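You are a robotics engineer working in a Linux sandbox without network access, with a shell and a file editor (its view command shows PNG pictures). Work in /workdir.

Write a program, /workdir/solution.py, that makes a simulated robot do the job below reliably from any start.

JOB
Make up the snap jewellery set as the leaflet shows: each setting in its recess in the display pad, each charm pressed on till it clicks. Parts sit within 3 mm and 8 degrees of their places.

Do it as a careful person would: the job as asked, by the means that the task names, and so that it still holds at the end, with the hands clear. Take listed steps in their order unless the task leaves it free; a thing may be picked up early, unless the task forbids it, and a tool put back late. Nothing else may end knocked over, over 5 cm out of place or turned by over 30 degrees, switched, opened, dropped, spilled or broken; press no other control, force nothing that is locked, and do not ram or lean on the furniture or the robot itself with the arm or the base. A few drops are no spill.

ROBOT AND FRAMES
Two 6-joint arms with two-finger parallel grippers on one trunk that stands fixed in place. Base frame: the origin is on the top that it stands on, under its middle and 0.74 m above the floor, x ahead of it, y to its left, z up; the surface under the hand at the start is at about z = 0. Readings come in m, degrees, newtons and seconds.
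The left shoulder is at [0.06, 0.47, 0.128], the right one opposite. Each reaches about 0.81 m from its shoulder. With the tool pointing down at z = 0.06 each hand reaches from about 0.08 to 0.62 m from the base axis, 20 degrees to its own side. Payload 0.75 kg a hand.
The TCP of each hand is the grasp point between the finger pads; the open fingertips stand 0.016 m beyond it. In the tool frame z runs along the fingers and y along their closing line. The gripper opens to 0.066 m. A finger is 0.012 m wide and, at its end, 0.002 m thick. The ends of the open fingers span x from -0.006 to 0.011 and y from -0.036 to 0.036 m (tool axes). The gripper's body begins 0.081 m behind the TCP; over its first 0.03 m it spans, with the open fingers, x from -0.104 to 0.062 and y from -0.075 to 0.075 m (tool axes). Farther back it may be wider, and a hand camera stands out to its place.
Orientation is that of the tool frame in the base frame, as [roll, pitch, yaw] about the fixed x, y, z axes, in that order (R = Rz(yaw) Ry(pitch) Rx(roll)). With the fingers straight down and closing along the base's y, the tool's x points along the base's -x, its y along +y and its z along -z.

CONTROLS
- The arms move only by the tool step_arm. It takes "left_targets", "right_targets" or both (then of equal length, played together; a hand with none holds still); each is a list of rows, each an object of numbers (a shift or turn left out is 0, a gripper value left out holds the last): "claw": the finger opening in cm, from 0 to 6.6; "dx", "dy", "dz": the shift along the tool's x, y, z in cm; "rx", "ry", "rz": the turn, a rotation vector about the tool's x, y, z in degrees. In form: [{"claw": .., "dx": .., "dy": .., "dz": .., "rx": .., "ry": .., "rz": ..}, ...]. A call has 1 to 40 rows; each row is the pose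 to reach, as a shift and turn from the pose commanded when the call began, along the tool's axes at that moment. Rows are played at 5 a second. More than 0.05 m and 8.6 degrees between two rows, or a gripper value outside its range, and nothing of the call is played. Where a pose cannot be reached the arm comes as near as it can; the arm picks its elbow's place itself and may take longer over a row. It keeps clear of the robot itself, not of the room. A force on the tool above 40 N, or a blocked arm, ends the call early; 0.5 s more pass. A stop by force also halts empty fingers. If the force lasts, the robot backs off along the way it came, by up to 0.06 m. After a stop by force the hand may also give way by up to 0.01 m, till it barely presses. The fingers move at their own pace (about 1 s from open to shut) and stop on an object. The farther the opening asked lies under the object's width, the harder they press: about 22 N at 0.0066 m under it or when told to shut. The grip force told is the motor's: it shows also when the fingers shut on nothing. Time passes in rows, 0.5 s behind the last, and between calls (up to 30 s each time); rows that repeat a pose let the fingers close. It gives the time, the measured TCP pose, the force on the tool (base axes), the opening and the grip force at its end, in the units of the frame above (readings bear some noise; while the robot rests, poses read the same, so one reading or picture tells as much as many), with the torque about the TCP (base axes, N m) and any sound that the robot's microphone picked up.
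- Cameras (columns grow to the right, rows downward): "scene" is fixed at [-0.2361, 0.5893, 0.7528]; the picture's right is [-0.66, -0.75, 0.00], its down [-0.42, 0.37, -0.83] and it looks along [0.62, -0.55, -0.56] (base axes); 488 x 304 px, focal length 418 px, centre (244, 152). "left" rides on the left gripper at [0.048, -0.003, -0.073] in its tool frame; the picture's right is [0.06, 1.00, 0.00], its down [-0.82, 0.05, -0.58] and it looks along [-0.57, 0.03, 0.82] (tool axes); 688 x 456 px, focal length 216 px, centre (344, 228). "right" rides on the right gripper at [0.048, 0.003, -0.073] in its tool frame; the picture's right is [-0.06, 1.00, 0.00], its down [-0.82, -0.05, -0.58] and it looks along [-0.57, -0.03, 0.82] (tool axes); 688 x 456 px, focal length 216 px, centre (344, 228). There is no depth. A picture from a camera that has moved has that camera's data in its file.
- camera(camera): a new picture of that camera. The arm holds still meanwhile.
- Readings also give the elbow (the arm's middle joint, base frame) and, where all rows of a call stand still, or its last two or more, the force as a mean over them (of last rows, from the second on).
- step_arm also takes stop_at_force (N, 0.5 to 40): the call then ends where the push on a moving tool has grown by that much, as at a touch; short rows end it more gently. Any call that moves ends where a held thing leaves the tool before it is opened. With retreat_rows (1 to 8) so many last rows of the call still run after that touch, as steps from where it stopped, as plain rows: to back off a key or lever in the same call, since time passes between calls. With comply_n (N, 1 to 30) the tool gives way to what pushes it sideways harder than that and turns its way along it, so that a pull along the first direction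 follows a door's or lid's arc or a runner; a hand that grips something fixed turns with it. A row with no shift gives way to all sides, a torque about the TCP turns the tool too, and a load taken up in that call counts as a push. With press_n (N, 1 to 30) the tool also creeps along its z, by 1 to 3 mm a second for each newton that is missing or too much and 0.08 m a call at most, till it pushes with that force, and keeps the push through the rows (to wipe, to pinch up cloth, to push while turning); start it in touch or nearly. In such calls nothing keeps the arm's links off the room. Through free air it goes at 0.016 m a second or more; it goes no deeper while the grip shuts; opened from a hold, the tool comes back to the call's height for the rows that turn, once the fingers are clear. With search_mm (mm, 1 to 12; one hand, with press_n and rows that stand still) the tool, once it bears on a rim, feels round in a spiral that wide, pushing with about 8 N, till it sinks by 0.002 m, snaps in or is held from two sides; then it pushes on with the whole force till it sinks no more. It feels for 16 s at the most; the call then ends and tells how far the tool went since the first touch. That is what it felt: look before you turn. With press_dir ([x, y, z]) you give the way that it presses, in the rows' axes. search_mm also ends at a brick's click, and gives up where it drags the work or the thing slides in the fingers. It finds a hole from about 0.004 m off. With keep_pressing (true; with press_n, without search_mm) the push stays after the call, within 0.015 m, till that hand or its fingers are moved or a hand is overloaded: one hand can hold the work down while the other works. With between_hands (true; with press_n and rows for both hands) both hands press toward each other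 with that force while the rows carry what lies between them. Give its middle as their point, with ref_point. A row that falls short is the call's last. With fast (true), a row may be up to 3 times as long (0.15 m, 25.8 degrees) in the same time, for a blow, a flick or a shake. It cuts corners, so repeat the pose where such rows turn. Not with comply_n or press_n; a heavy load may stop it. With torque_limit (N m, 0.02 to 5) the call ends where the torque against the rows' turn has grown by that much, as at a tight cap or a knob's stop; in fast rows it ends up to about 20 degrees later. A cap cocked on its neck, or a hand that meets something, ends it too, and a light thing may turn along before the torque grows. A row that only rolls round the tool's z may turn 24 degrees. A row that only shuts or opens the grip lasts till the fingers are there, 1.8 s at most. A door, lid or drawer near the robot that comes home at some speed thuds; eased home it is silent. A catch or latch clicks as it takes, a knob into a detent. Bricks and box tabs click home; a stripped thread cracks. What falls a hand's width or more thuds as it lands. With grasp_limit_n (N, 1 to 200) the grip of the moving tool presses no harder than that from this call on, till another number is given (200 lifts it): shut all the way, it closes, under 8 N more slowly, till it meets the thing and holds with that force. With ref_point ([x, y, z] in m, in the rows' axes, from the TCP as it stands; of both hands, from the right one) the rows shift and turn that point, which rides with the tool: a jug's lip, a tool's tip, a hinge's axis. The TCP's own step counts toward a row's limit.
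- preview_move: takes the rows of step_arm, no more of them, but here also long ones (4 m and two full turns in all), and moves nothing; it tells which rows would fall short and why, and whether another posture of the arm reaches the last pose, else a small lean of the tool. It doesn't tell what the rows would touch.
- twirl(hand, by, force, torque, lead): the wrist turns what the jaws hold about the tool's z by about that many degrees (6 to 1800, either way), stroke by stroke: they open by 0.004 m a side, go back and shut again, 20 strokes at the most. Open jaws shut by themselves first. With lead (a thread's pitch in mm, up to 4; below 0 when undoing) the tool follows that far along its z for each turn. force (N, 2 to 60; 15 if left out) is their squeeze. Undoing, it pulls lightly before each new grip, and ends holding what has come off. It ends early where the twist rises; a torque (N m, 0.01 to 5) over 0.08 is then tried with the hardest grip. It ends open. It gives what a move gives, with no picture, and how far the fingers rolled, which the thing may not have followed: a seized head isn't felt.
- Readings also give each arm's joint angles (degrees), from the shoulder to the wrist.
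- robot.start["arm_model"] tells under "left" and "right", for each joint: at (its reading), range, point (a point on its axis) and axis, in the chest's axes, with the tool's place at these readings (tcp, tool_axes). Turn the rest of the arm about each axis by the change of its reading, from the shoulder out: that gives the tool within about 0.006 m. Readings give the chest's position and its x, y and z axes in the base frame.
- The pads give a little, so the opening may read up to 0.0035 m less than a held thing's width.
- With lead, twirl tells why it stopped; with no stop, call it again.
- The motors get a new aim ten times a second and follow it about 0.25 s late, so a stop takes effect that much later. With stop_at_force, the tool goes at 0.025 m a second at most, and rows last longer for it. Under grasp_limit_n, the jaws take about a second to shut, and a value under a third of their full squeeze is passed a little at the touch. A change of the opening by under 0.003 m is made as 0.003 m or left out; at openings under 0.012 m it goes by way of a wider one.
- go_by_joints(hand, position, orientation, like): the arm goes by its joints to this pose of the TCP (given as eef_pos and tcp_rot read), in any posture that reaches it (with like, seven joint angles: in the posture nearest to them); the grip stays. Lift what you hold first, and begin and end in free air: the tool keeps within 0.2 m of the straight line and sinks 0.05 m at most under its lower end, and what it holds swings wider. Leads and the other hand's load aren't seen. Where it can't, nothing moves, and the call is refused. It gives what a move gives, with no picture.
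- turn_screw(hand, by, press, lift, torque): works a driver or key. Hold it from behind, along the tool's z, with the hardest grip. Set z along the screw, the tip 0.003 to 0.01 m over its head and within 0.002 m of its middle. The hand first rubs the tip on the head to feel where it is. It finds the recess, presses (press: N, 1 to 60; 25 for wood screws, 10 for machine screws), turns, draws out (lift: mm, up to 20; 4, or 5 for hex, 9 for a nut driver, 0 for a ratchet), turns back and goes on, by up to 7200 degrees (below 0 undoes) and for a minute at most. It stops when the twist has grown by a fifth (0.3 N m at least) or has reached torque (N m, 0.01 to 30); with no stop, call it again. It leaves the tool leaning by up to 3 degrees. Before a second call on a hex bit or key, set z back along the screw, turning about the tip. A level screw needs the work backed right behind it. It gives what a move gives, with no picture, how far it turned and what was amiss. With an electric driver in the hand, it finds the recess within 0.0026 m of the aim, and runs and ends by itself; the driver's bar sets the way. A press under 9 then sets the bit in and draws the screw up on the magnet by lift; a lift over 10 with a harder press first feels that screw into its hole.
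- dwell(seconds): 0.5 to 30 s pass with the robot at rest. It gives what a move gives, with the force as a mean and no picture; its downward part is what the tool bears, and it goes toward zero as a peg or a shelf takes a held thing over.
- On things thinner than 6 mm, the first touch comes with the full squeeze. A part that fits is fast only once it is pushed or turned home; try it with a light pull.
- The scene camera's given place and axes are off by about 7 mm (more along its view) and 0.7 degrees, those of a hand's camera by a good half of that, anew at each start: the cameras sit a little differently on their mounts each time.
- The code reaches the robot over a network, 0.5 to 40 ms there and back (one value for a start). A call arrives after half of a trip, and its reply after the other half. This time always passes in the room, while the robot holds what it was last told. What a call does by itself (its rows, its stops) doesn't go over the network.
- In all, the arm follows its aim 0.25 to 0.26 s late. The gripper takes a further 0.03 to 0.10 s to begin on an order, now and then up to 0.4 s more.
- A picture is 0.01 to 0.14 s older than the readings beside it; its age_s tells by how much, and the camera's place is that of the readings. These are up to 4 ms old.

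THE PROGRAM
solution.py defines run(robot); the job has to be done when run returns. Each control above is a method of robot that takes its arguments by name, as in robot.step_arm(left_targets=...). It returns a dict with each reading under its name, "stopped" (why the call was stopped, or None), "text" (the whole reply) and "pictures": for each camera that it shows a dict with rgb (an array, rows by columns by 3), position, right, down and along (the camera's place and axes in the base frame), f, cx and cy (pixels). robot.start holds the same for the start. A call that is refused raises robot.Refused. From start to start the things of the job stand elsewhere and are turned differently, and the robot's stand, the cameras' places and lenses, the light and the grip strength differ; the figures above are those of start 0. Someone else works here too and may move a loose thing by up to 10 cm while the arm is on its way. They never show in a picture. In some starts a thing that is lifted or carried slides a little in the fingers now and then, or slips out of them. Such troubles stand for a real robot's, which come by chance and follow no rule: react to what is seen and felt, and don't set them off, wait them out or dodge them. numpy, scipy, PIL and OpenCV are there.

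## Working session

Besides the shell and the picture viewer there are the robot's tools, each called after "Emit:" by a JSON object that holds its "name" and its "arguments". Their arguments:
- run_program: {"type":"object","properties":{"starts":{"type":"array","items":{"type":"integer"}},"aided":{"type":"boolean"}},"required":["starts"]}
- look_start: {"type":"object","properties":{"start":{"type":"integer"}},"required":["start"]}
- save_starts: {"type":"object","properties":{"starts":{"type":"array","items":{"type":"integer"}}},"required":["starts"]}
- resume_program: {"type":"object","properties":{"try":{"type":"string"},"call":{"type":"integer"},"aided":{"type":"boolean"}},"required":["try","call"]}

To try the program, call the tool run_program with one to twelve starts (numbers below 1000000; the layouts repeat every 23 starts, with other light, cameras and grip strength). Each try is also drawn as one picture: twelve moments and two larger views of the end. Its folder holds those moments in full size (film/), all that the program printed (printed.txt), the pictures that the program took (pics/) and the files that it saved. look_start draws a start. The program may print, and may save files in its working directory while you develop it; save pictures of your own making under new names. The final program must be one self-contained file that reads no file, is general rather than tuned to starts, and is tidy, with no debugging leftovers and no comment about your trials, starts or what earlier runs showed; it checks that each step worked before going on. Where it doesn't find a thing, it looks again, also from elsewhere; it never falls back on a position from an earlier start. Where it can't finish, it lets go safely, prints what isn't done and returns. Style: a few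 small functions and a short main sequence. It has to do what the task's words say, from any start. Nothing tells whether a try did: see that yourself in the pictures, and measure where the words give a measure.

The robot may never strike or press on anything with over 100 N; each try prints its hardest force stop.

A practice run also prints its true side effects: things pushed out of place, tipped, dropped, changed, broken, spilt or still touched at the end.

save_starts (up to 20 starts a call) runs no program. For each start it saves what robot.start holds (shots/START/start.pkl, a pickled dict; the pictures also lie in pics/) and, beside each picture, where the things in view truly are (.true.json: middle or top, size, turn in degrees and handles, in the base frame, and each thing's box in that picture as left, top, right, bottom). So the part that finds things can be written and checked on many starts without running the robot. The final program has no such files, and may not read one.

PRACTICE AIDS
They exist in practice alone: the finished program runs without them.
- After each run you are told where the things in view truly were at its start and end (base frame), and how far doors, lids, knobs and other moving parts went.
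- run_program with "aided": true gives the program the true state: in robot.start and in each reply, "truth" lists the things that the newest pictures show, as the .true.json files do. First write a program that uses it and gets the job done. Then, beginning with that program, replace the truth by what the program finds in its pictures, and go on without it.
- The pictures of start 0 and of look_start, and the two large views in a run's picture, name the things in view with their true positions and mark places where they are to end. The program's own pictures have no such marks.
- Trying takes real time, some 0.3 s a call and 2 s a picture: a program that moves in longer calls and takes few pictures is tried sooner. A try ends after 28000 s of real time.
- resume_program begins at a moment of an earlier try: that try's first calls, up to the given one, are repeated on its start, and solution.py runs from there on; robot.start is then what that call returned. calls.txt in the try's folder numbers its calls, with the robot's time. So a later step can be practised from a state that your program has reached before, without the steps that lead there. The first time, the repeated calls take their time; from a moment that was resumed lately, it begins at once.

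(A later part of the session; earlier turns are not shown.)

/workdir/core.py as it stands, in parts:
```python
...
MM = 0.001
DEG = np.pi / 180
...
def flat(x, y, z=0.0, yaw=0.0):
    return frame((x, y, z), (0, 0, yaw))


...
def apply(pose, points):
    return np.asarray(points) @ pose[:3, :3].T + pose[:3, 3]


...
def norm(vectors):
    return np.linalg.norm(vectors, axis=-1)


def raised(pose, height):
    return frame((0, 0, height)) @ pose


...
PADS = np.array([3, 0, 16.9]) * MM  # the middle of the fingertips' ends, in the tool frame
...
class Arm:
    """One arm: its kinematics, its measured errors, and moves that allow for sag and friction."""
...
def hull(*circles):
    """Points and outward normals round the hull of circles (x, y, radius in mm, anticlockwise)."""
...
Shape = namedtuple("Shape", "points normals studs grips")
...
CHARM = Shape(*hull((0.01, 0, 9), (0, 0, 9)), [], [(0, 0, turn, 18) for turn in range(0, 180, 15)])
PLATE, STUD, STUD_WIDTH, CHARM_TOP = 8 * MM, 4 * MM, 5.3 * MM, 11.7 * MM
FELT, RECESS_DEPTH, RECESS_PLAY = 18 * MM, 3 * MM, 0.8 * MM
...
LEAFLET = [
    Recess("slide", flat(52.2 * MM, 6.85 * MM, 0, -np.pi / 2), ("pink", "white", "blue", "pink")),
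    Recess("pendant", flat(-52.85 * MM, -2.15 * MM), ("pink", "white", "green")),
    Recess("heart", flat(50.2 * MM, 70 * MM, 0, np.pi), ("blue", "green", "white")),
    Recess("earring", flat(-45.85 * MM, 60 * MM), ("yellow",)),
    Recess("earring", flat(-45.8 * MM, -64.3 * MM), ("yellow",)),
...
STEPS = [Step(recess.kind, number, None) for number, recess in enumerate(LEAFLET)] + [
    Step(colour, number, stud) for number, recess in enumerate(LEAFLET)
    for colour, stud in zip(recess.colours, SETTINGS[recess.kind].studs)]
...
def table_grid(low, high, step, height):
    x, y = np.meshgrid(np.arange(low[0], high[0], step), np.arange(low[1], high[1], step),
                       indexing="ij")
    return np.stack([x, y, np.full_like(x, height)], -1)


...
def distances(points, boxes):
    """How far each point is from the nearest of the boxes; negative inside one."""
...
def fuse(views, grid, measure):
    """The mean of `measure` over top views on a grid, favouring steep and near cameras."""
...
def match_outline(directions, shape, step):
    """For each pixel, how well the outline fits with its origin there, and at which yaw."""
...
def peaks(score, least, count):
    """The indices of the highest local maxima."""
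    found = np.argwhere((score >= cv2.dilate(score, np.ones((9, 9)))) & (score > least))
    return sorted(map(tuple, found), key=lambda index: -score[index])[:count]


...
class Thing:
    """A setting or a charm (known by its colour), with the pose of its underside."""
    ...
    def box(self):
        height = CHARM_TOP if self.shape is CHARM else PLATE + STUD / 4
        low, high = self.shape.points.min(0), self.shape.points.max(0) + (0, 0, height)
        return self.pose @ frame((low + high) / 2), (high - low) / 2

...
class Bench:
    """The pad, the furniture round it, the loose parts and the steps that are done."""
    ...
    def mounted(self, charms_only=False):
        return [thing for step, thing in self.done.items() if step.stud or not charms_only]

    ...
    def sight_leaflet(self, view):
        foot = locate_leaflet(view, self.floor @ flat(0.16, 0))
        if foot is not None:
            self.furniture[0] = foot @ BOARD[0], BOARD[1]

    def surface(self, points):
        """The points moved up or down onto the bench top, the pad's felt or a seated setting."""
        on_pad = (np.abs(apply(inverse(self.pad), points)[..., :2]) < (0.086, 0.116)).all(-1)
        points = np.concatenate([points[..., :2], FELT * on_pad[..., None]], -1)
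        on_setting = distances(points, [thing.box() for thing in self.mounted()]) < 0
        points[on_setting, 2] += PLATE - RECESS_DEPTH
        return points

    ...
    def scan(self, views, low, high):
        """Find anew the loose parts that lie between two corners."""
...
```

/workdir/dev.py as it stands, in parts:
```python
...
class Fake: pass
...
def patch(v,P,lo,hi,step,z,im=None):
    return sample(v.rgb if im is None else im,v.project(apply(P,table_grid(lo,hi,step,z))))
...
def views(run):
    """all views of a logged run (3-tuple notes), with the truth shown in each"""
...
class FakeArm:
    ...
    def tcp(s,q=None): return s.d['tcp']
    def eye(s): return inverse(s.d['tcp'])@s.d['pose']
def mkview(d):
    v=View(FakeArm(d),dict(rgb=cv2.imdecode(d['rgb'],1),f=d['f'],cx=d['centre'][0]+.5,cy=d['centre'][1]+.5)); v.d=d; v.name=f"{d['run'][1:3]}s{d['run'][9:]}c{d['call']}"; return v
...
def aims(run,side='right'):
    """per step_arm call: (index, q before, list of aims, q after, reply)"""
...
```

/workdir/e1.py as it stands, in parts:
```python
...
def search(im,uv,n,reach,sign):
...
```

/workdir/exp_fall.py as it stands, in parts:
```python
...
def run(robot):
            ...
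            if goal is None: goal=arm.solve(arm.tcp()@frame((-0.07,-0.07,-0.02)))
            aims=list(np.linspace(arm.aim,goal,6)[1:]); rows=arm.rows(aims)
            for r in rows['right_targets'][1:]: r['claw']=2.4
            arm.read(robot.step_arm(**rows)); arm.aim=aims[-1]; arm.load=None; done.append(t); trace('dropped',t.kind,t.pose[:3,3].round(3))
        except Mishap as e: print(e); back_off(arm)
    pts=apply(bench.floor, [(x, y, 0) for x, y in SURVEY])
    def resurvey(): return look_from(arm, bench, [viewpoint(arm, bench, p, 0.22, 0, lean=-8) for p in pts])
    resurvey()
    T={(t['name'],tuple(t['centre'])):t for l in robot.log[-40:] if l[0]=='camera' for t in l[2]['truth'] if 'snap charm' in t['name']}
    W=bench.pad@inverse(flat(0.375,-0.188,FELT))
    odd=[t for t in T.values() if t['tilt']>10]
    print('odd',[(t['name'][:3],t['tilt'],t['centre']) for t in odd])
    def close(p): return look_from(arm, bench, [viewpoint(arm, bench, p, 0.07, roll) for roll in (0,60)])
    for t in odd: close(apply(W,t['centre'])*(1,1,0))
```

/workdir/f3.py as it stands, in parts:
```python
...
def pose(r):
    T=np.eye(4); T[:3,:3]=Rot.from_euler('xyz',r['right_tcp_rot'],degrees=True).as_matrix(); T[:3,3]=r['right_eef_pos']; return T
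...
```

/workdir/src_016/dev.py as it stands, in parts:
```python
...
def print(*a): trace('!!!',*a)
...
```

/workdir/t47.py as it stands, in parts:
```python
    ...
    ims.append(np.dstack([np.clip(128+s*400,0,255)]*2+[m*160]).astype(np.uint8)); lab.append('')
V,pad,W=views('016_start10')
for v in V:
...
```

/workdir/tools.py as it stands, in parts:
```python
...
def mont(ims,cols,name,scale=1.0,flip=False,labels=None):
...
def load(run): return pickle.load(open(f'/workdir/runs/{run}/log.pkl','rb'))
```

```bash
cd /workdir && cat > t53.py <<'E'
from dev import *
import sys
run=sys.argv[1]; a,b=int(sys.argv[2]),int(sys.argv[3])
A,out=aims(run)
for i,q0,As,q1,r in out:
    if a<=i<=b:
        T=A.tcp(q1); print(i,len(As)-1,np.degrees(q1).round(1),np.degrees(As[-1]-q1).round(1),(apply(T,PADS)/MM).round(1),'lean',round(np.arccos(-T[2,2])/DEG),r['right_contact_force'])
E
timeout 100 python t53.py 019_start0 118 132; timeout 100 python t53.py 019_start5 111 124;  timeout 100 python t53.py 019_start14 79 92; timeout 100 python t53.py 019_start14 107 119; timeout 100 python t53.py 019_start10 66 79
```

```text
118 17 [11.3 23.2 86.6 -2.3 70.7  2.2] [ 1.5 -1.4  0.6  1.2 -0.7 -1.4] [ 504.  -392.7   62.8] lean 1 [-2.5, -0.4, -0.3]
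120 6 [11.3 26.1 91.  -2.2 61.6  1.9] [ 1.9 -1.6  1.8  1.2 -1.2 -1.2] [ 507.7 -390.8   18.5] lean 2 [0.1, -0.4, 1.2]
121 4 [ 9.7 26.7 89.5  1.7 64.   3.1] [ 1.6 -1.6  0.9  1.5 -0.6 -1.2] [ 506.3 -390.9   20.5] lean 2 [-3.1, -0.3, 0.0]
122 4 [ 9.7 26.8 89.5  5.9 65.8  4.4] [ 1.6 -1.7  0.9  1.3 -0.2 -1.3] [ 497.6 -377.7   21.1] lean 7 [0.1, 0.3, 0.4]
123 4 [ 9.7 26.9 89.4  5.8 66.4  5.5] [ 1.6 -1.8  1.1  1.5 -0.6 -1.1] [ 496.1 -378.1   21.2] lean 7 [-0.5, 0.0, 0.4]
124 4 [ 9.7 26.8 89.4  5.7 66.4  6.8] [ 1.6 -1.8  1.1  1.5 -0.9 -1.2] [ 496.  -378.1   21.4] lean 7 [-2.2, -0.9, 0.2]
125 4 [ 9.7 26.9 89.4  5.9 66.3  7.7] [ 1.7 -1.8  1.1  1.3 -0.8 -0.9] [ 496.5 -377.7   21.4] lean 7 [-2.2, -0.6, 0.1]
126 4 [ 9.7 26.9 89.3  5.7 66.5  9. ] [ 1.6 -1.8  1.1  1.6 -0.9 -1.3] [ 496.2 -378.3   21.4] lean 7 [-1.3, -0.4, 1.1]
127 4 [ 9.6 26.8 89.5  5.9 65.9  9.9] [ 1.7 -1.8  1.   1.4 -0.2 -0.9] [ 497.7 -377.9   21.2] lean 7 [0.7, 0.1, 0.7]
128 4 [ 9.6 26.8 89.5  5.9 66.2 11.1] [ 1.7 -1.7  0.9  1.5 -0.3 -1.1] [ 495.9 -377.7   21.1] lean 7 [-1.1, -0.6, 0.2]
129 7 [ 7.9 29.1 88.1  4.8 66.5 12.2] [ 1.7 -0.5  1.   1.1 -0.3 -1.1] [ 502.1 -394.1    9. ] lean 6 [-4.3, -0.7, 9.7]
130 7 [ 7.4 29.5 87.1  3.8 67.1 12.7] [ 0.5 -0.7  0.5  1.  -0.5 -0.5] [ 506.5 -401.3   10.4] lean 5 [-11.5, 1.3, 6.1]
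131 7 [ 7.2 29.9 85.3  2.9 67.8 13.1] [ 0.2  1.   1.3  0.9 -0.7 -0.5] [ 514.3 -404.9   14.9] lean 4 [-21.9, 1.0, 18.4]
132 7 [ 6.7 30.1 83.8  2.2 68.5 13.2] [ 0.4  0.6  1.   0.7 -0.7 -0.1] [ 520.7 -410.2   20.2] lean 4 [-3.5, -1.8, 2.9]
111 6 [ -0.9  31.1  85.3  18.1 100.1  26.6] [-0.2 -0.5 -0.8  0.1  0.2  0.8] [ 414.3 -430.6   55.3] lean 39 [-3.3, 0.9, -0.1]
112 18 [ 92.1  -5.8 151.3 -47.3  73.9 145.8] [ 0.4 -0.2 -0.2 -0.3  0.2  0.5] [ 191.3 -370.1   44.7] lean 49 [0.3, 1.9, -0.9]
113 4 [ 92.4  -4.2 152.  -49.   70.  151. ] [ 0.   1.6  0.7 -2.1 -3.9  4.5] [ 191.  -361.3   33.1] lean 48 [0.4, 0.8, 0.8]
114 4 [ 92.4  -5.6 151.3 -48.7  70.9 146.8] [-0.1  1.   0.2 -2.  -3.8  4.2] [ 190.9 -357.6   39.2] lean 48 [0.1, -1.0, -1.9]
115 4 [ 92.4  -5.7 151.2 -48.4  72.  142.7] [-0.1  1.1  0.2 -1.9 -3.9  4.1] [ 191.2 -360.9   41.6] lean 48 [0.0, 0.4, 0.1]
116 4 [ 92.5  -5.7 151.3 -48.6  71.8 139. ] [-0.1  1.1  0.2 -1.7 -3.7  3.6] [ 191.2 -360.3   41.3] lean 48 [0.2, -0.5, -0.3]
117 4 [ 92.4  -5.8 151.2 -48.4  71.9 135.1] [-0.1  1.2  0.3 -2.  -3.8  3.9] [ 191.  -360.7   41.7] lean 48 [0.1, -0.6, -0.2]
118 4 [ 92.5  -5.8 151.2 -48.5  71.9 131.1] [-0.1  1.2  0.3 -1.8 -3.7  4.1] [ 191.  -360.7   41.8] lean 48 [-1.0, 0.2, -0.3]
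119 4 [ 92.5  -5.8 151.2 -48.6  71.8 127.2] [-0.1  1.2  0.3 -1.7 -3.7  3.8] [ 191.1 -360.4   41.8] lean 48 [-1.0, 0.6, -0.9]
120 4 [ 92.5  -5.8 151.  -48.3  72.2 122.8] [-0.1  1.2  0.4 -1.9 -4.   4.5] [ 190.8 -361.    42.6] lean 48 [0.2, 0.4, -0.7]
121 4 [ 92.5  -5.8 151.  -48.2  72.5 118.5] [-0.1  1.2  0.4 -2.  -4.1  4.2] [ 190.6 -362.3   43.1] lean 49 [-0.8, -0.4, -0.3]
122 7 [ 92.5   5.8 150.5 -47.   76.  114.7] [ 0.   1.7  0.  -1.1 -3.6  3.8] [ 191.5 -389.4   28.2] lean 57 [0.0, 0.2, 0.3]
123 7 [ 92.5   4.4 150.3 -46.2  79.4 111.3] [-0.1  1.6 -0.3 -0.8 -3.3  3.4] [ 191.7 -394.5   40. ] lean 59 [0.9, -0.8, 0.4]
124 7 [ 92.6   7.8 150.1 -45.4  82.9 108.3] [-0.1  1.6 -0.3 -0.8 -3.6  3.1] [ 191.8 -407.7   45.1] lean 64 [0.3, -1.0, 1.2]
79 7 [ -3.1 -10.8 139.7  23.5  76.6  28. ] [ 0.   1.6 -1.1 -0.3  0.2  0.7] [ 243.9 -397.6   73.2] lean 36 [-0.4, -0.7, -2.1]
80 16 [ 89.   -0.8 144.2 -38.6  79.  155.4] [-0.4  0.   0.1  0.9 -1.1 -1.4] [ 208.8 -370.    52.9] lean 51 [0.3, 1.2, 0.4]
81 4 [ 88.6   1.7 145.3 -40.6  70.7 161.3] [-0.4 -0.4  0.4  1.2 -1.3 -1.3] [ 211.4 -355.6   27.7] lean 47 [-0.2, 0.7, 1.0]
82 4 [ 88.8   1.6 145.2 -40.6  71.3 162.9] [-0.2 -0.4 -0.5  1.5 -1.2 -1.6] [ 211.3 -356.5   29.5] lean 47 [-0.1, -0.7, -0.3]
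83 4 [ 88.9   1.7 145.2 -40.5  71.6 164.6] [-0.3 -0.5 -0.4  1.3 -1.3 -1.7] [ 211.2 -357.1   30. ] lean 48 [0.0, 0.1, -0.5]
84 4 [ 88.9   1.5 145.2 -40.7  71.5 166.2] [-0.3 -0.3 -0.4  1.4 -1.1 -1.6] [ 211.6 -356.2   30.3] lean 47 [0.1, -1.2, -0.4]
85 4 [ 88.9   1.6 145.1 -40.5  71.7 167.5] [-0.3 -0.4 -0.4  1.2 -1.2 -1.3] [ 211.4 -356.4   30.4] lean 48 [-0.5, 0.4, -0.5]
86 4 [ 89.    1.5 145.2 -40.5  71.8 168.9] [-0.4 -0.3 -0.4  1.3 -1.3 -1.4] [ 211.3 -356.7   30.9] lean 48 [-0.5, -0.1, -1.1]
87 4 [ 89.    1.6 145.1 -40.4  72.2 170.3] [-0.4 -0.4 -0.3  1.1 -1.6 -1.4] [ 211.4 -357.2   31.6] lean 48 [-0.5, -1.5, 0.4]
88 4 [ 88.9   1.5 145.  -40.3  72.1 171.7] [-0.4 -0.3 -0.3  1.  -1.4 -1.4] [ 211.1 -357.    31.4] lean 48 [-0.3, 0.3, -1.4]
89 4 [ 88.9   1.6 145.  -40.5  72.  173. ] [-0.4 -0.4 -0.2  1.2 -1.3 -1.3] [ 211.6 -356.2   31.5] lean 48 [0.8, 0.5, -1.2]
90 7 [ 89.    9.9 144.7 -41.5  73.2 174.3] [-0.   0.  -0.2  1.  -1.2 -1.3] [ 215.  -370.5   17.6] lean 55 [0.6, -0.6, 0.9]
91 7 [ 89.1   8.3 144.5 -42.4  74.4 175.3] [-0.1 -0.5 -0.3  0.9 -1.2 -1. ] [ 218.3 -366.7   25.4] lean 55 [0.5, -1.1, -1.2]
92 7 [ 89.    8.7 144.2 -43.2  75.3 175.3] [ 0.1  2.9 -0.2  0.8 -0.9  0. ] [ 221.2 -366.4   27.9] lean 56 [0.2, -1.4, -0.1]
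107 4 [ 33.3  19.8 111.8 -60.7  62.5 130.2] [ 0.   0.9 -0.  -1.5  0.9  1. ] [ 496.3 -409.7   47.2] lean 48 [-0.4, 0.0, -1.3]
108 4 [ 33.4  19.7 111.7 -60.   63.3 129.1] [ 0.   1.   0.  -1.7  0.7  1.1] [ 493.6 -411.1   47.8] lean 48 [0.3, 0.9, -1.5]
109 4 [ 33.4  19.5 111.7 -60.   63.4 128. ] [ 0.   1.1  0.  -1.6  0.7  1.1] [ 493.6 -411.3   49.1] lean 48 [-0.3, 0.1, -1.0]
110 4 [ 33.3  19.5 111.6 -59.8  63.2 126.8] [ 0.1  1.1  0.1 -1.8  0.8  1.1] [ 493.7 -410.9   48.7] lean 48 [0.1, 0.7, -0.8]
111 4 [ 33.3  19.5 111.7 -60.   63.2 125.7] [ 0.1  1.2  0.1 -1.5  0.8  1.1] [ 494.  -411.2   49.2] lean 48 [1.7, 0.6, -0.1]
112 4 [ 33.3  19.5 111.6 -59.6  63.4 124.3] [ 0.1  1.2  0.2 -1.9  0.5  1.4] [ 493.  -411.4   49. ] lean 48 [-0.5, 0.8, -1.1]
113 4 [ 33.3  19.5 111.6 -59.4  63.5 123. ] [ 0.   1.2  0.2 -2.   0.6  1.2] [ 492.3 -411.    48.7] lean 48 [0.3, 0.2, -1.8]
114 4 [ 33.3  19.5 111.5 -59.9  63.5 122. ] [ 0.1  1.2  0.2 -1.6  0.7  1.1] [ 493.9 -411.3   50.3] lean 48 [0.0, 0.5, -1.5]
115 7 [ 33.2  24.5 111.  -58.3  63.  120.8] [ 0.1  2.1 -0.  -1.6  0.5  1.2] [ 485.9 -412.4   14.9] lean 47 [-1.0, -1.0, 1.3]
116 7 [ 33.3  23.7 110.4 -56.9  62.6 119.6] [-0.   1.9  0.1 -1.4  0.4  1.1] [ 487.4 -407.1   19.1] lean 45 [-1.3, -1.0, 0.6]
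117 7 [ 33.3  25.2 109.7 -55.2  62.4 118.4] [-0.   2.4  0.2 -1.7  0.2  1.3] [ 484.1 -404.5    7.5] lean 44 [-4.9, -0.6, 4.6]
118 7 [ 33.3  24.5 109.1 -53.7  62.2 117.2] [-0.   1.9  0.1 -1.5  0.3  1.1] [ 485.2 -399.4   11.6] lean 43 [-1.4, -1.3, 1.3]
119 7 [ 33.5  25.4 108.1 -52.5  62.7 116.1] [-0.2  3.   0.5 -1.2 -0.5  1.1] [ 484.3 -396.     7.3] lean 42 [-7.4, -0.7, 13.6]
66 7 [-19.3  -2.9 136.9  26.9  76.7  28.1] [-0.1 -0.9 -0.9 -0.   0.2  0.6] [ 252.7 -429.8   57.9] lean 39 [-0.1, 0.5, -2.4]
67 16 [ 68.    0.7 141.7 -36.3  77.4 150.5] [ 0.3 -0.1  0.  -0.3  0.1  0.3] [ 231.8 -390.9   48.1] lean 50 [0.9, 0.7, 1.1]
68 4 [ 68.    3.2 143.  -38.1  69.5 156.7] [ 0.2 -0.3  0.1 -0.1  0.1  0.1] [ 237.  -379.2   22.9] lean 46 [0.2, 0.4, 1.2]
69 4 [ 68.    3.2 143.  -38.1  69.3 156.6] [ 0.  -0.5 -0.5  0.   0.6  0.1] [ 237.1 -378.9   22.7] lean 46 [0.7, 0.5, -1.2]
70 4 [ 68.    3.2 143.  -38.   69.5 156.5] [ 0.  -0.5 -0.4 -0.1  0.5  0.1] [ 237.  -379.1   22.9] lean 46 [0.0, -0.3, -1.9]
71 4 [ 67.9   3.1 143.  -37.9  69.6 156.5] [ 0.1 -0.5 -0.5 -0.2  0.4  0. ] [ 236.5 -379.6   23.1] lean 46 [0.1, -0.2, -0.3]
72 7 [ 67.9   9.1 143.  -37.7  69.3 156.5] [-0.   0.2 -0.5 -0.2  0.3 -0. ] [ 231.6 -389.7    7.5] lean 49 [-0.4, -0.2, 0.3]
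73 1 [ 67.9   9.2 142.9 -37.6  69.1 156.5] [ 0.  -0.6 -0.4 -0.1  0.2 -0. ] [ 231.5 -389.     6.6] lean 49 [0.7, 0.3, 0.2]
74 3 [ 68.    9.2 142.9 -37.7  69.1 156.8] [-0.  -0.6 -0.5 -0.   0.3 -0.3] [ 231.6 -388.9    6.7] lean 49 [-0.6, 0.2, -0.3]
75 15 [-11.7  -2.1 144.2  32.2  67.6  28.6] [-0.2 -0.1 -0.7  0.3  0.2 -0.1] [ 232.9 -391.4   29.5] lean 40 [-1.1, 0.2, 0.0]
76 3 [-11.7  -2.9 145.6  33.6  62.1  24.8] [ 0.  -0.6 -0.1  0.4  0.1 -0.2] [ 243.3 -394.3   19.8] lean 36 [1.9, 0.3, -1.6]
77 7 [-12.6   2.3 144.7  34.6  63.   24.5] [ 0.9  0.8  0.4 -0.9 -0.9  0.3] [ 240.2 -392.5   10.3] lean 40 [2.0, -3.5, 24.1]
78 1 [-12.7   2.2 144.7  34.6  63.1  24.6] [ 0.1 -0.4 -0.5 -0.1 -0.1 -0. ] [ 240.1 -392.4   10.7] lean 40 [-1.9, -1.3, 5.8]
79 3 [-12.7   2.2 144.7  34.4  62.8  24.5] [ 0.1 -0.4 -0.5  0.1  0.2 -0. ] [ 240.9 -393.5    9.9] lean 39 [-0.5, 0.2, -0.2]
```

```bash
cd /workdir && python - <<'E'
from dev import *
import re
for run,calls in (('019_start5',(112,113)),('019_start14',(80,105,106)),('019_start0',(117,))):
    L=[l for l in load(run) if l[0]!='note']
    for c in calls:
        r=L[c][2]; print(run,c,L[c][0],r['stopped'],[k for k in r if not k.startswith(('left','right'))],[l for l in r['text'].split('\n') if not re.match(r'(left|right)_|chest|clock',l)])
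    del L
E
```

```text
019_start5 112 step_arm None ['stopped', 'text', 'clock', 'chest position', 'chest axes', 'truth', 'pictures'] ["right joints allow a turn about the tool's z of: [20.0, -210.0]"]
019_start5 113 step_arm None ['stopped', 'text', 'clock', 'chest position', 'chest axes', 'truth', 'pictures'] ["right hand out of reach, approached as far as the arm can: row 2 (row 2: the arm would meet the robot's body; short by 0.013 m and 3.0 degrees)", "right joints allow a turn about the tool's z of: [20.0, -170.0]"]
019_start14 80 step_arm None ['stopped', 'text', 'clock', 'chest position', 'chest axes', 'truth', 'pictures'] ["right joints allow a turn about the tool's z of: [20.0, -330.0]"]
019_start14 105 step_arm None ['stopped', 'text', 'clock', 'chest position', 'chest axes', 'truth', 'pictures'] ["right joints allow a turn about the tool's z of: [50.0, -300.0]"]
019_start14 106 step_arm None ['stopped', 'text', 'clock', 'chest position', 'chest axes', 'truth', 'pictures'] ["right joints allow a turn about the tool's z of: [40.0, -300.0]"]
019_start0 117 step_arm stopped in row 5 (right hand): the arm was blocked (upper arm on something outside); the commanded pose is now the measured one ['stopped', 'text', 'clock', 'the right upper arm leant on something, up to 47 N', 'chest position', 'chest axes', 'hardest press of base, trunk or arm so far', 'stops so far', 'stopped in row 5 (right hand)', 'truth', 'pictures'] ["right joints allow a turn about the tool's z of: [150.0, -200.0]", 'the right upper arm leant on something, up to 47 N', 'hardest press of base, trunk or arm so far: 47 N', 'stops so far: 1', 'stopped in row 5 (right hand): the arm was blocked (upper arm on something outside); the commanded pose is now the measured one']
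```

```bash
cd /workdir && cat > t54.py <<'E'
from dev import *
import re,sys
for run in sys.argv[1:]:
    L=[l for l in load(run) if l[0]!='note']; n=0
    for c,l in enumerate(L):
        r=l[2]
        x=[t for t in r.get('text','').split('\n') if re.search('reach|leant|short|block|longer|posture|elbow (?!:)',t) and not re.match(r'(left|right)_',t)]
        if x and n<6: n+=1; print(run,c,l[0],np.round(r.get('right_joint angles',[])).tolist(),[t[:170] for t in x[:2]])
    del L
E
timeout 500 python t54.py 019_start{0,5,10,12,14} 016_start{0,1,3,5,6,7,8,9,10,11,12,14}; timeout 100 python t53.py 019_start14 44 80 | cut -c1-110 | awk 'NR%3==0'
```

```text
019_start0 117 step_arm [96.0, -31.0, 0.0, 143.0, 5.0, 83.0, 25.0] ['the right upper arm leant on something, up to 47 N', 'stopped in row 5 (right hand): the arm was blocked (upper arm on something outside); the commanded pose is now the measured one']
019_start0 118 step_arm [11.0, 23.0, 0.0, 87.0, -2.0, 71.0, 2.0] ['the right upper arm leant on something, up to 14 N']
019_start5 113 step_arm [92.0, -4.0, 0.0, 152.0, -49.0, 70.0, 151.0] ["right hand out of reach, approached as far as the arm can: row 2 (row 2: the arm would meet the robot's body; short by 0.013 m and 3.0 degrees)"]
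019_start10 139 step_arm [93.0, -31.0, 0.0, 143.0, 7.0, 80.0, 30.0] ['the right upper arm leant on something, up to 14 N']
019_start10 140 step_arm [-17.0, -4.0, 0.0, 125.0, -1.0, 58.0, -64.0] ['the right upper arm leant on something, up to 17 N']
019_start14 76 step_arm [4.0, -2.0, 0.0, 147.0, 30.0, 63.0, 26.0] ["right hand out of reach, approached as far as the arm can: row 5 (row 5: the arm would meet the robot's body; short by 0.007 m and 2.0 degrees)"]
019_start14 92 step_arm [89.0, 9.0, 0.0, 144.0, -43.0, 75.0, 175.0] ['right hand out of reach, approached as far as the arm can: row 3 (row 3: joint 6 at its end (1 is at the shoulder); short by 0.003 m and 1.0 degrees)']
46 4 [ 71.3  19.5 119.2 -36.6  79.4 153.8] [ 0.  -0.9 -0.5 -0.4  0.1 -0.1] [ 274.  -290.1   19.8] lean 47 [0.5
49 4 [ 71.4  19.4 119.2 -36.6  79.7 153.8] [-0.  -0.7 -0.5 -0.3  0.3  0. ] [ 273.7 -290.9   21. ] lean 47 [1.5
52 7 [ 71.8  23.4 118.8 -36.7  80.1 154.1] [-0.3  0.1 -0.2  0.2 -0.4 -0.1] [ 270.8 -295.7    6.1] lean 50 [-2.
55 15 [ 14.1   1.6 140.1  43.6  57.9  44.6] [-0.  -0.2 -0.1  0.4  0.  -0. ] [ 271.1 -298.7   28.9] lean 40 [0.
58 1 [ 14.1   5.6 140.9  46.   54.   40.3] [-0.1 -0.5 -0.4  0.1  0.2 -0.1] [ 273.4 -299.1    7.3] lean 39 [0.8
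61 16 [ 88.8   0.1 144.3 -37.2  77.3 154.2] [-0.2 -0.1  0.2 -0.6 -0.2  0.3] [ 204.4 -369.8   45. ] lean 50 [0.
64 4 [ 88.3   2.7 145.3 -38.9  69.2 160.2] [ 0.1 -0.6 -0.5 -0.2  0.4  0.1] [ 205.9 -357.2   19.8] lean 45 [-0.
67 4 [ 88.3   2.7 145.2 -38.6  69.4 160.3] [ 0.  -0.6 -0.3 -0.2  0.4 -0. ] [ 205.3 -357.1   20. ] lean 45 [0.5
70 7 [ 88.8   9.3 144.8 -38.8  69.8 160.3] [-0.  -1.  -0.5 -0.2  0.1 -0.1] [ 204.7 -367.1    6.8] lean 50 [-0.
73 3 [ 89.4  10.8 144.  -39.3  70.6 160.6] [ 0.  -0.4 -0.4  0.2  0.1  0.1] [ 205.6 -364.8    6.6] lean 52 [1.4
76 7 [  4.1  -1.5 147.4  29.5  63.2  25.8] [ 0.1  2.4 -0.  -0.1 -0.4  0. ] [ 214.7 -369.3   15. ] lean 38 [-0.
79 7 [ -3.1 -10.8 139.7  23.5  76.6  28. ] [ 0.   1.6 -1.1 -0.3  0.2  0.7] [ 243.9 -397.6   73.2] lean 36 [-0.
```

```bash
cd /workdir && cat > t55.py <<'E'
from dev import *
import sys
for run in ['019_start0','019_start10']+[f'016_start{s}' for s in (0,1,3,5,6,7,8,9,10,11,12,14)]:
    L=[l for l in load(run) if l[0]!='note']
    E=[(l[2]['right_elbow'][1],l[2]['right_elbow'][0],c,np.round(l[2]['right_joint angles'])[[0,1,3]].tolist()) for c,l in enumerate(L) if 'right_elbow' in l[2]]
    print(run,min(E),min(E,key=lambda e:e[1]))
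    del L
E
timeout 300 python t55.py; cat > t56.py <<'E'
from dev import *
D=[]
for s in (0,10,12,14):
    V,pad,W=views(f'019_start{s}')
    for v in V:
        if v.tag in('resurvey','close'):
            D.append(dict(run=f'019_start{s}',call=v.call,tag=v.tag,q=v.q,width=v.width,side='right',tcp=v.tcp,pose=v.pose,f=v.f,centre=v.centre,rgb=cv2.imencode('.png',v.rgb.astype(np.uint8))[1],truth=v.truth,W=W,pad=pad))
    del V
V,pad,W=views('016_start10')
for v in V:
    if 505<v.call<556: D.append(dict(run='016_start10',call=v.call,tag='resurvey' if v.tag=='survey' else v.tag,q=v.q,width=v.width,side='right',tcp=v.tcp,pose=v.pose,f=v.f,centre=v.centre,rgb=cv2.imencode('.png',v.rgb.astype(np.uint8))[1],truth=v.truth,W=W,pad=pad))
pickle.dump(D,open('fallen.pkl','wb'))
ims=[];lab=[]
for d in D:
    if d['tag']!='close': continue
    v=mkview(d)
    T=[t for t in d['truth'] if 'snap charm' in t['name'] and t['tilt']>10]
    if not T: continue
    t=min(T,key=lambda t:norm(apply(d['W'],t['centre'])-v.tcp[:3,3])); P=d['W']@flat(*t['centre'][:2])
    ims.append((255*(patch(v,P,(-.02,-.02),(.02,.02),0.0004,0.011)/255)**0.7).astype(np.uint8)); lab.append(f"{d['run'][9:]} {t['name'][:3]}{t['tilt']}")
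mont(ims,10,'a',1.3,labels=lab)
E
timeout 250 python t56.py
```

```text
019_start0 (-0.5711, 0.0708, 117, [96.0, -31.0, 143.0]) (-0.4709, 0.027, 0, [2.0, -18.0, 91.0])
019_start10 (-0.5751, 0.0659, 139, [93.0, -31.0, 143.0]) (-0.487, 0.015, 129, [21.0, -20.0, 137.0])
016_start0 (-0.5091, 0.0499, 252, [75.0, -19.0, 141.0]) (-0.4399, -0.0099, 425, [-23.0, -26.0, 144.0])
016_start1 (-0.541, 0.014, 170, [57.0, -27.0, 146.0]) (-0.5142, -0.0059, 398, [34.0, -26.0, 145.0])
016_start3 (-0.5191, 0.055, 279, [85.0, -21.0, 114.0]) (-0.4789, 0.0159, 259, [11.0, -20.0, 113.0])
016_start5 (-0.519, 0.0071, 377, [43.0, -25.0, 145.0]) (-0.519, 0.0071, 377, [43.0, -25.0, 145.0])
016_start6 (-0.536, 0.0459, 411, [78.0, -24.0, 144.0]) (-0.4698, 0.0248, 0, [-0.0, -18.0, 94.0])
016_start7 (-0.5221, 0.055, 126, [85.0, -21.0, 115.0]) (-0.4771, 0.0109, 106, [9.0, -21.0, 114.0])
016_start8 (-0.5409, 0.0959, 278, [117.0, -26.0, 145.0]) (-0.3639, -0.088, 44, [-36.0, -48.0, 129.0])
016_start9 (-0.5221, 0.0081, 394, [45.0, -25.0, 144.0]) (-0.4701, -0.0111, 249, [-0.0, -25.0, 144.0])
016_start10 (-0.5301, 0.0588, 809, [89.0, -23.0, 119.0]) (-0.4821, 0.0012, 771, [11.0, -23.0, 115.0])
016_start11 (-0.551, 0.067, 42, [95.0, -27.0, 118.0]) (-0.5, -0.0149, 0, [22.0, -26.0, 105.0])
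016_start12 (-0.523, 0.057, 255, [87.0, -21.0, 114.0]) (-0.4811, 0.003, 235, [11.0, -22.0, 114.0])
016_start14 (-0.5281, 0.061, 232, [90.0, -22.0, 120.0]) (-0.4839, 0.0069, 308, [15.0, -22.0, 114.0])
```

View /workdir/v/a.png

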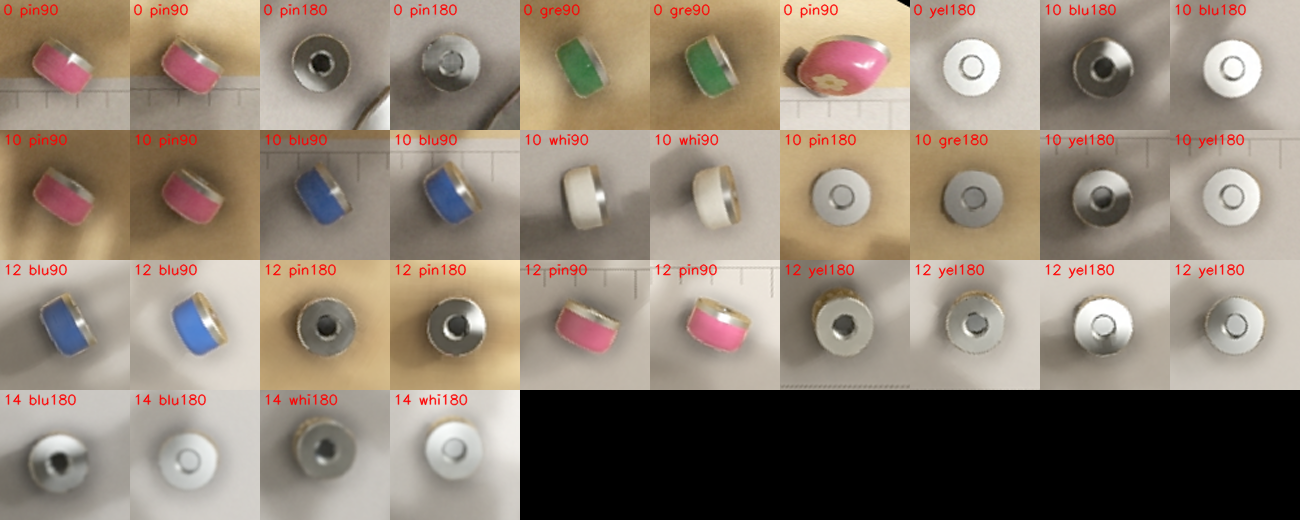

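```bash
cd /workdir && cat > t57.py <<'E'
from dev import *
import itertools
def both(*o): return tuple(np.vstack(c) for c in zip(*o))
FALLEN={"upturned":Shape(*both(CHARM[:2],hull((0.01,0,3.4),(0,0,3.4))),[],CHARM.grips),
        "on edge":Shape(*hull((3,6.5,2.5),(-3,6.5,2.5),(-3,-6.5,2.5),(3,-6.5,2.5)),[],[(0,0,0,18)])}
D=pickle.load(open('fallen.pkl','rb'))
for run,g in itertools.groupby(D,key=lambda d:d['run']):
    g=list(g); W=g[0]['W']; pad=g[0]['pad']
    T=list({(t['name'],tuple(t['centre'])):t for d in g for t in d['truth'] if 'snap charm' in t['name']}.values())
    def name(p):
        t=min(T,key=lambda t:norm((apply(W,t['centre'])-p)[:2])); e=norm((apply(W,t['centre'])-p)[:2])
        return f"{t['name'][:2]}{t['tilt']}/{e/MM:.0f}" if e<0.012 else f'-({p[0]:.2f},{p[1]:.2f})'
    U=[mkview(d) for d in g if d['tag']=='resurvey'][:11]
    r=Fake(); r.start=pickle.load(open('shots/0/start.pkl','rb')); b=Bench(pad,[Arm(r,'right'),Arm(r,'left')])
    if run[:3]=='016':
        for step in STEPS[:14]:
            th=Thing(step.kind,b.pad@raised(LEAFLET[step.recess].place,-RECESS_DEPTH)@(flat(step.stud[0]*MM,step.stud[1]*MM,PLATE) if step.stud else np.eye(4))); b.done[step]=th
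    b.sight_leaflet(U[3])
    low,high=b.floor[:2,3]-0.4,b.floor[:2,3]+(0.3,0.4)
    b.scan(U,low,high); step=1.4*MM
    grid=b.surface(table_grid(low,high,step,0))
    free=distances(grid+(0,0,5*MM),b.furniture+[t.box() for t in b.loose+b.mounted()])>2*MM
    dirs=fuse(U,grid+(0,0,PLATE),edge_directions).astype(np.float32)*free[...,None]
    print(run,'odd',[(t['name'][:2],t['tilt']) for t in T if t['tilt']>10],'loose',[name(t.pose[:3,3]) for t in b.loose if t.shape is CHARM and '0/' not in name(t.pose[:3,3])[2:4]])
    sc=np.maximum(match_outline(dirs,CHARM,step)[0],match_outline(dirs,FALLEN['on edge'],step)[0])*free
    print('  ',' '.join(f'{name(grid[i])}:{sc[i]:.2f}' for i in peaks(sc,0.1,11)))
    for d in g:
        if d['tag']!='close': continue
        v=mkview(d); p=apply(v.tcp,(0.03,0,0.07)); step=0.7*MM
        grid=table_grid(p[:2]-0.03,p[:2]+0.03,step,0)
        dirs=fuse([v],grid+(0,0,0.011),edge_directions).astype(np.float32); o=''
        for k,s in FALLEN.items():
            sc,yaw=match_outline(dirs,s,step); i=np.unravel_index(sc.argmax(),sc.shape); o+=f' {name(grid[i])} {sc[i]:.2f}'
        print('  |',o,end='')
    print()
E
timeout 500 python t57.py
```

```text
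019_start0 odd [('pi', 90), ('pi', 180), ('gr', 90), ('ye', 180)] loose ['gr90/4']
   ye180/1:0.86 pi180/3:0.66 -(0.45,-0.22):0.57 -(0.45,-0.21):0.54 pi90/2:0.52 -(0.45,-0.24):0.51 -(0.39,-0.21):0.51 -(0.45,-0.23):0.51 -(0.40,0.08):0.50 -(0.32,-0.25):0.49 -(0.45,-0.26):0.48
  |  pi90/1 0.53 pi90/2 0.71  |  pi90/1 0.56 pi90/2 0.78  |  pi180/1 0.81 pi180/3 0.64  |  pi180/2 0.63 pi180/3 0.66  |  gr90/1 0.49 gr90/4 0.66  |  gr90/1 0.56 gr90/1 0.77  |  ye180/2 0.71 ye180/3 0.68  |  ye180/1 0.88 ye180/1 0.54
019_start10 odd [('bl', 180), ('pi', 180), ('gr', 180), ('pi', 90), ('bl', 90), ('wh', 90), ('ye', 180)] loose []
   pi180/1:0.94 ye180/1:0.93 gr180/1:0.81 bl180/3:0.81 bl90/0:0.64 pi90/2:0.60 wh90/7:0.57 wh90/5:0.52 -(0.45,-0.22):0.52 -(0.45,-0.25):0.51 -(0.39,-0.19):0.51
  |  bl180/2 0.79 bl180/4 0.63  |  bl180/2 0.89 bl180/1 0.55  |  pi90/1 0.49 pi90/0 0.78  |  pi90/2 0.61 pi90/2 0.78  |  bl90/2 0.56 bl90/4 0.72  |  bl90/3 0.57 bl90/5 0.71  |  wh90/3 0.56 wh90/2 0.77  |  wh90/2 0.67 wh90/2 0.68  |  pi180/1 0.87 pi180/2 0.57  |  gr180/1 0.86 gr180/2 0.64  |  ye180/1 0.86 ye180/4 0.62  |  ye180/1 0.86 ye180/2 0.61
019_start12 odd [('bl', 90), ('pi', 180), ('pi', 90), ('ye', 180), ('ye', 180)] loose []
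   pi180/1:0.96 ye180/2:0.83 ye180/2:0.76 bl90/2:0.65 pi90/2:0.53 -(0.33,-0.24):0.51 -(0.45,-0.22):0.48 -(0.45,-0.23):0.48 -(0.54,0.21):0.47 -(0.45,-0.21):0.47 -(0.45,-0.25):0.47
  |  bl90/0 0.53 bl90/1 0.70  |  bl90/1 0.58 bl90/1 0.84  |  pi180/0 0.82 pi180/2 0.62  |  pi180/1 0.81 pi180/2 0.60  |  pi90/1 0.56 pi90/1 0.70  |  pi90/2 0.50 pi90/1 0.78  |  ye180/0 0.90 ye180/5 0.52  |  ye180/1 0.63 ye180/2 0.48  |  ye180/1 0.75 ye180/3 0.69  |  ye180/1 0.68 ye180/3 0.61
019_start14 odd [('bl', 180), ('wh', 180)] loose []
   bl180/5:0.86 wh180/1:0.63 -(0.40,-0.20):0.49 -(0.09,-0.27):0.45 -(0.34,-0.26):0.45 -(0.47,-0.25):0.44 -(0.47,-0.26):0.43 -(0.47,-0.23):0.43 -(0.34,-0.14):0.43 -(0.05,-0.14):0.42 -(0.48,-0.09):0.41
  |  bl180/3 0.79 bl180/1 0.56  |  bl180/3 0.76 bl180/3 0.53  |  wh180/1 0.81 wh180/3 0.56  |  wh180/2 0.72 wh180/3 0.53
016_start10 odd [('wh', 180)] loose []
   wh180/2:0.73 -(0.33,-0.13):0.54 -(0.06,-0.30):0.53 -(0.46,-0.08):0.52 -(0.33,-0.25):0.52 -(0.48,0.09):0.50 -(0.44,0.09):0.50 -(0.48,-0.50):0.48 -(0.45,-0.24):0.48 -(0.25,0.09):0.47 -(0.40,0.09):0.45
```

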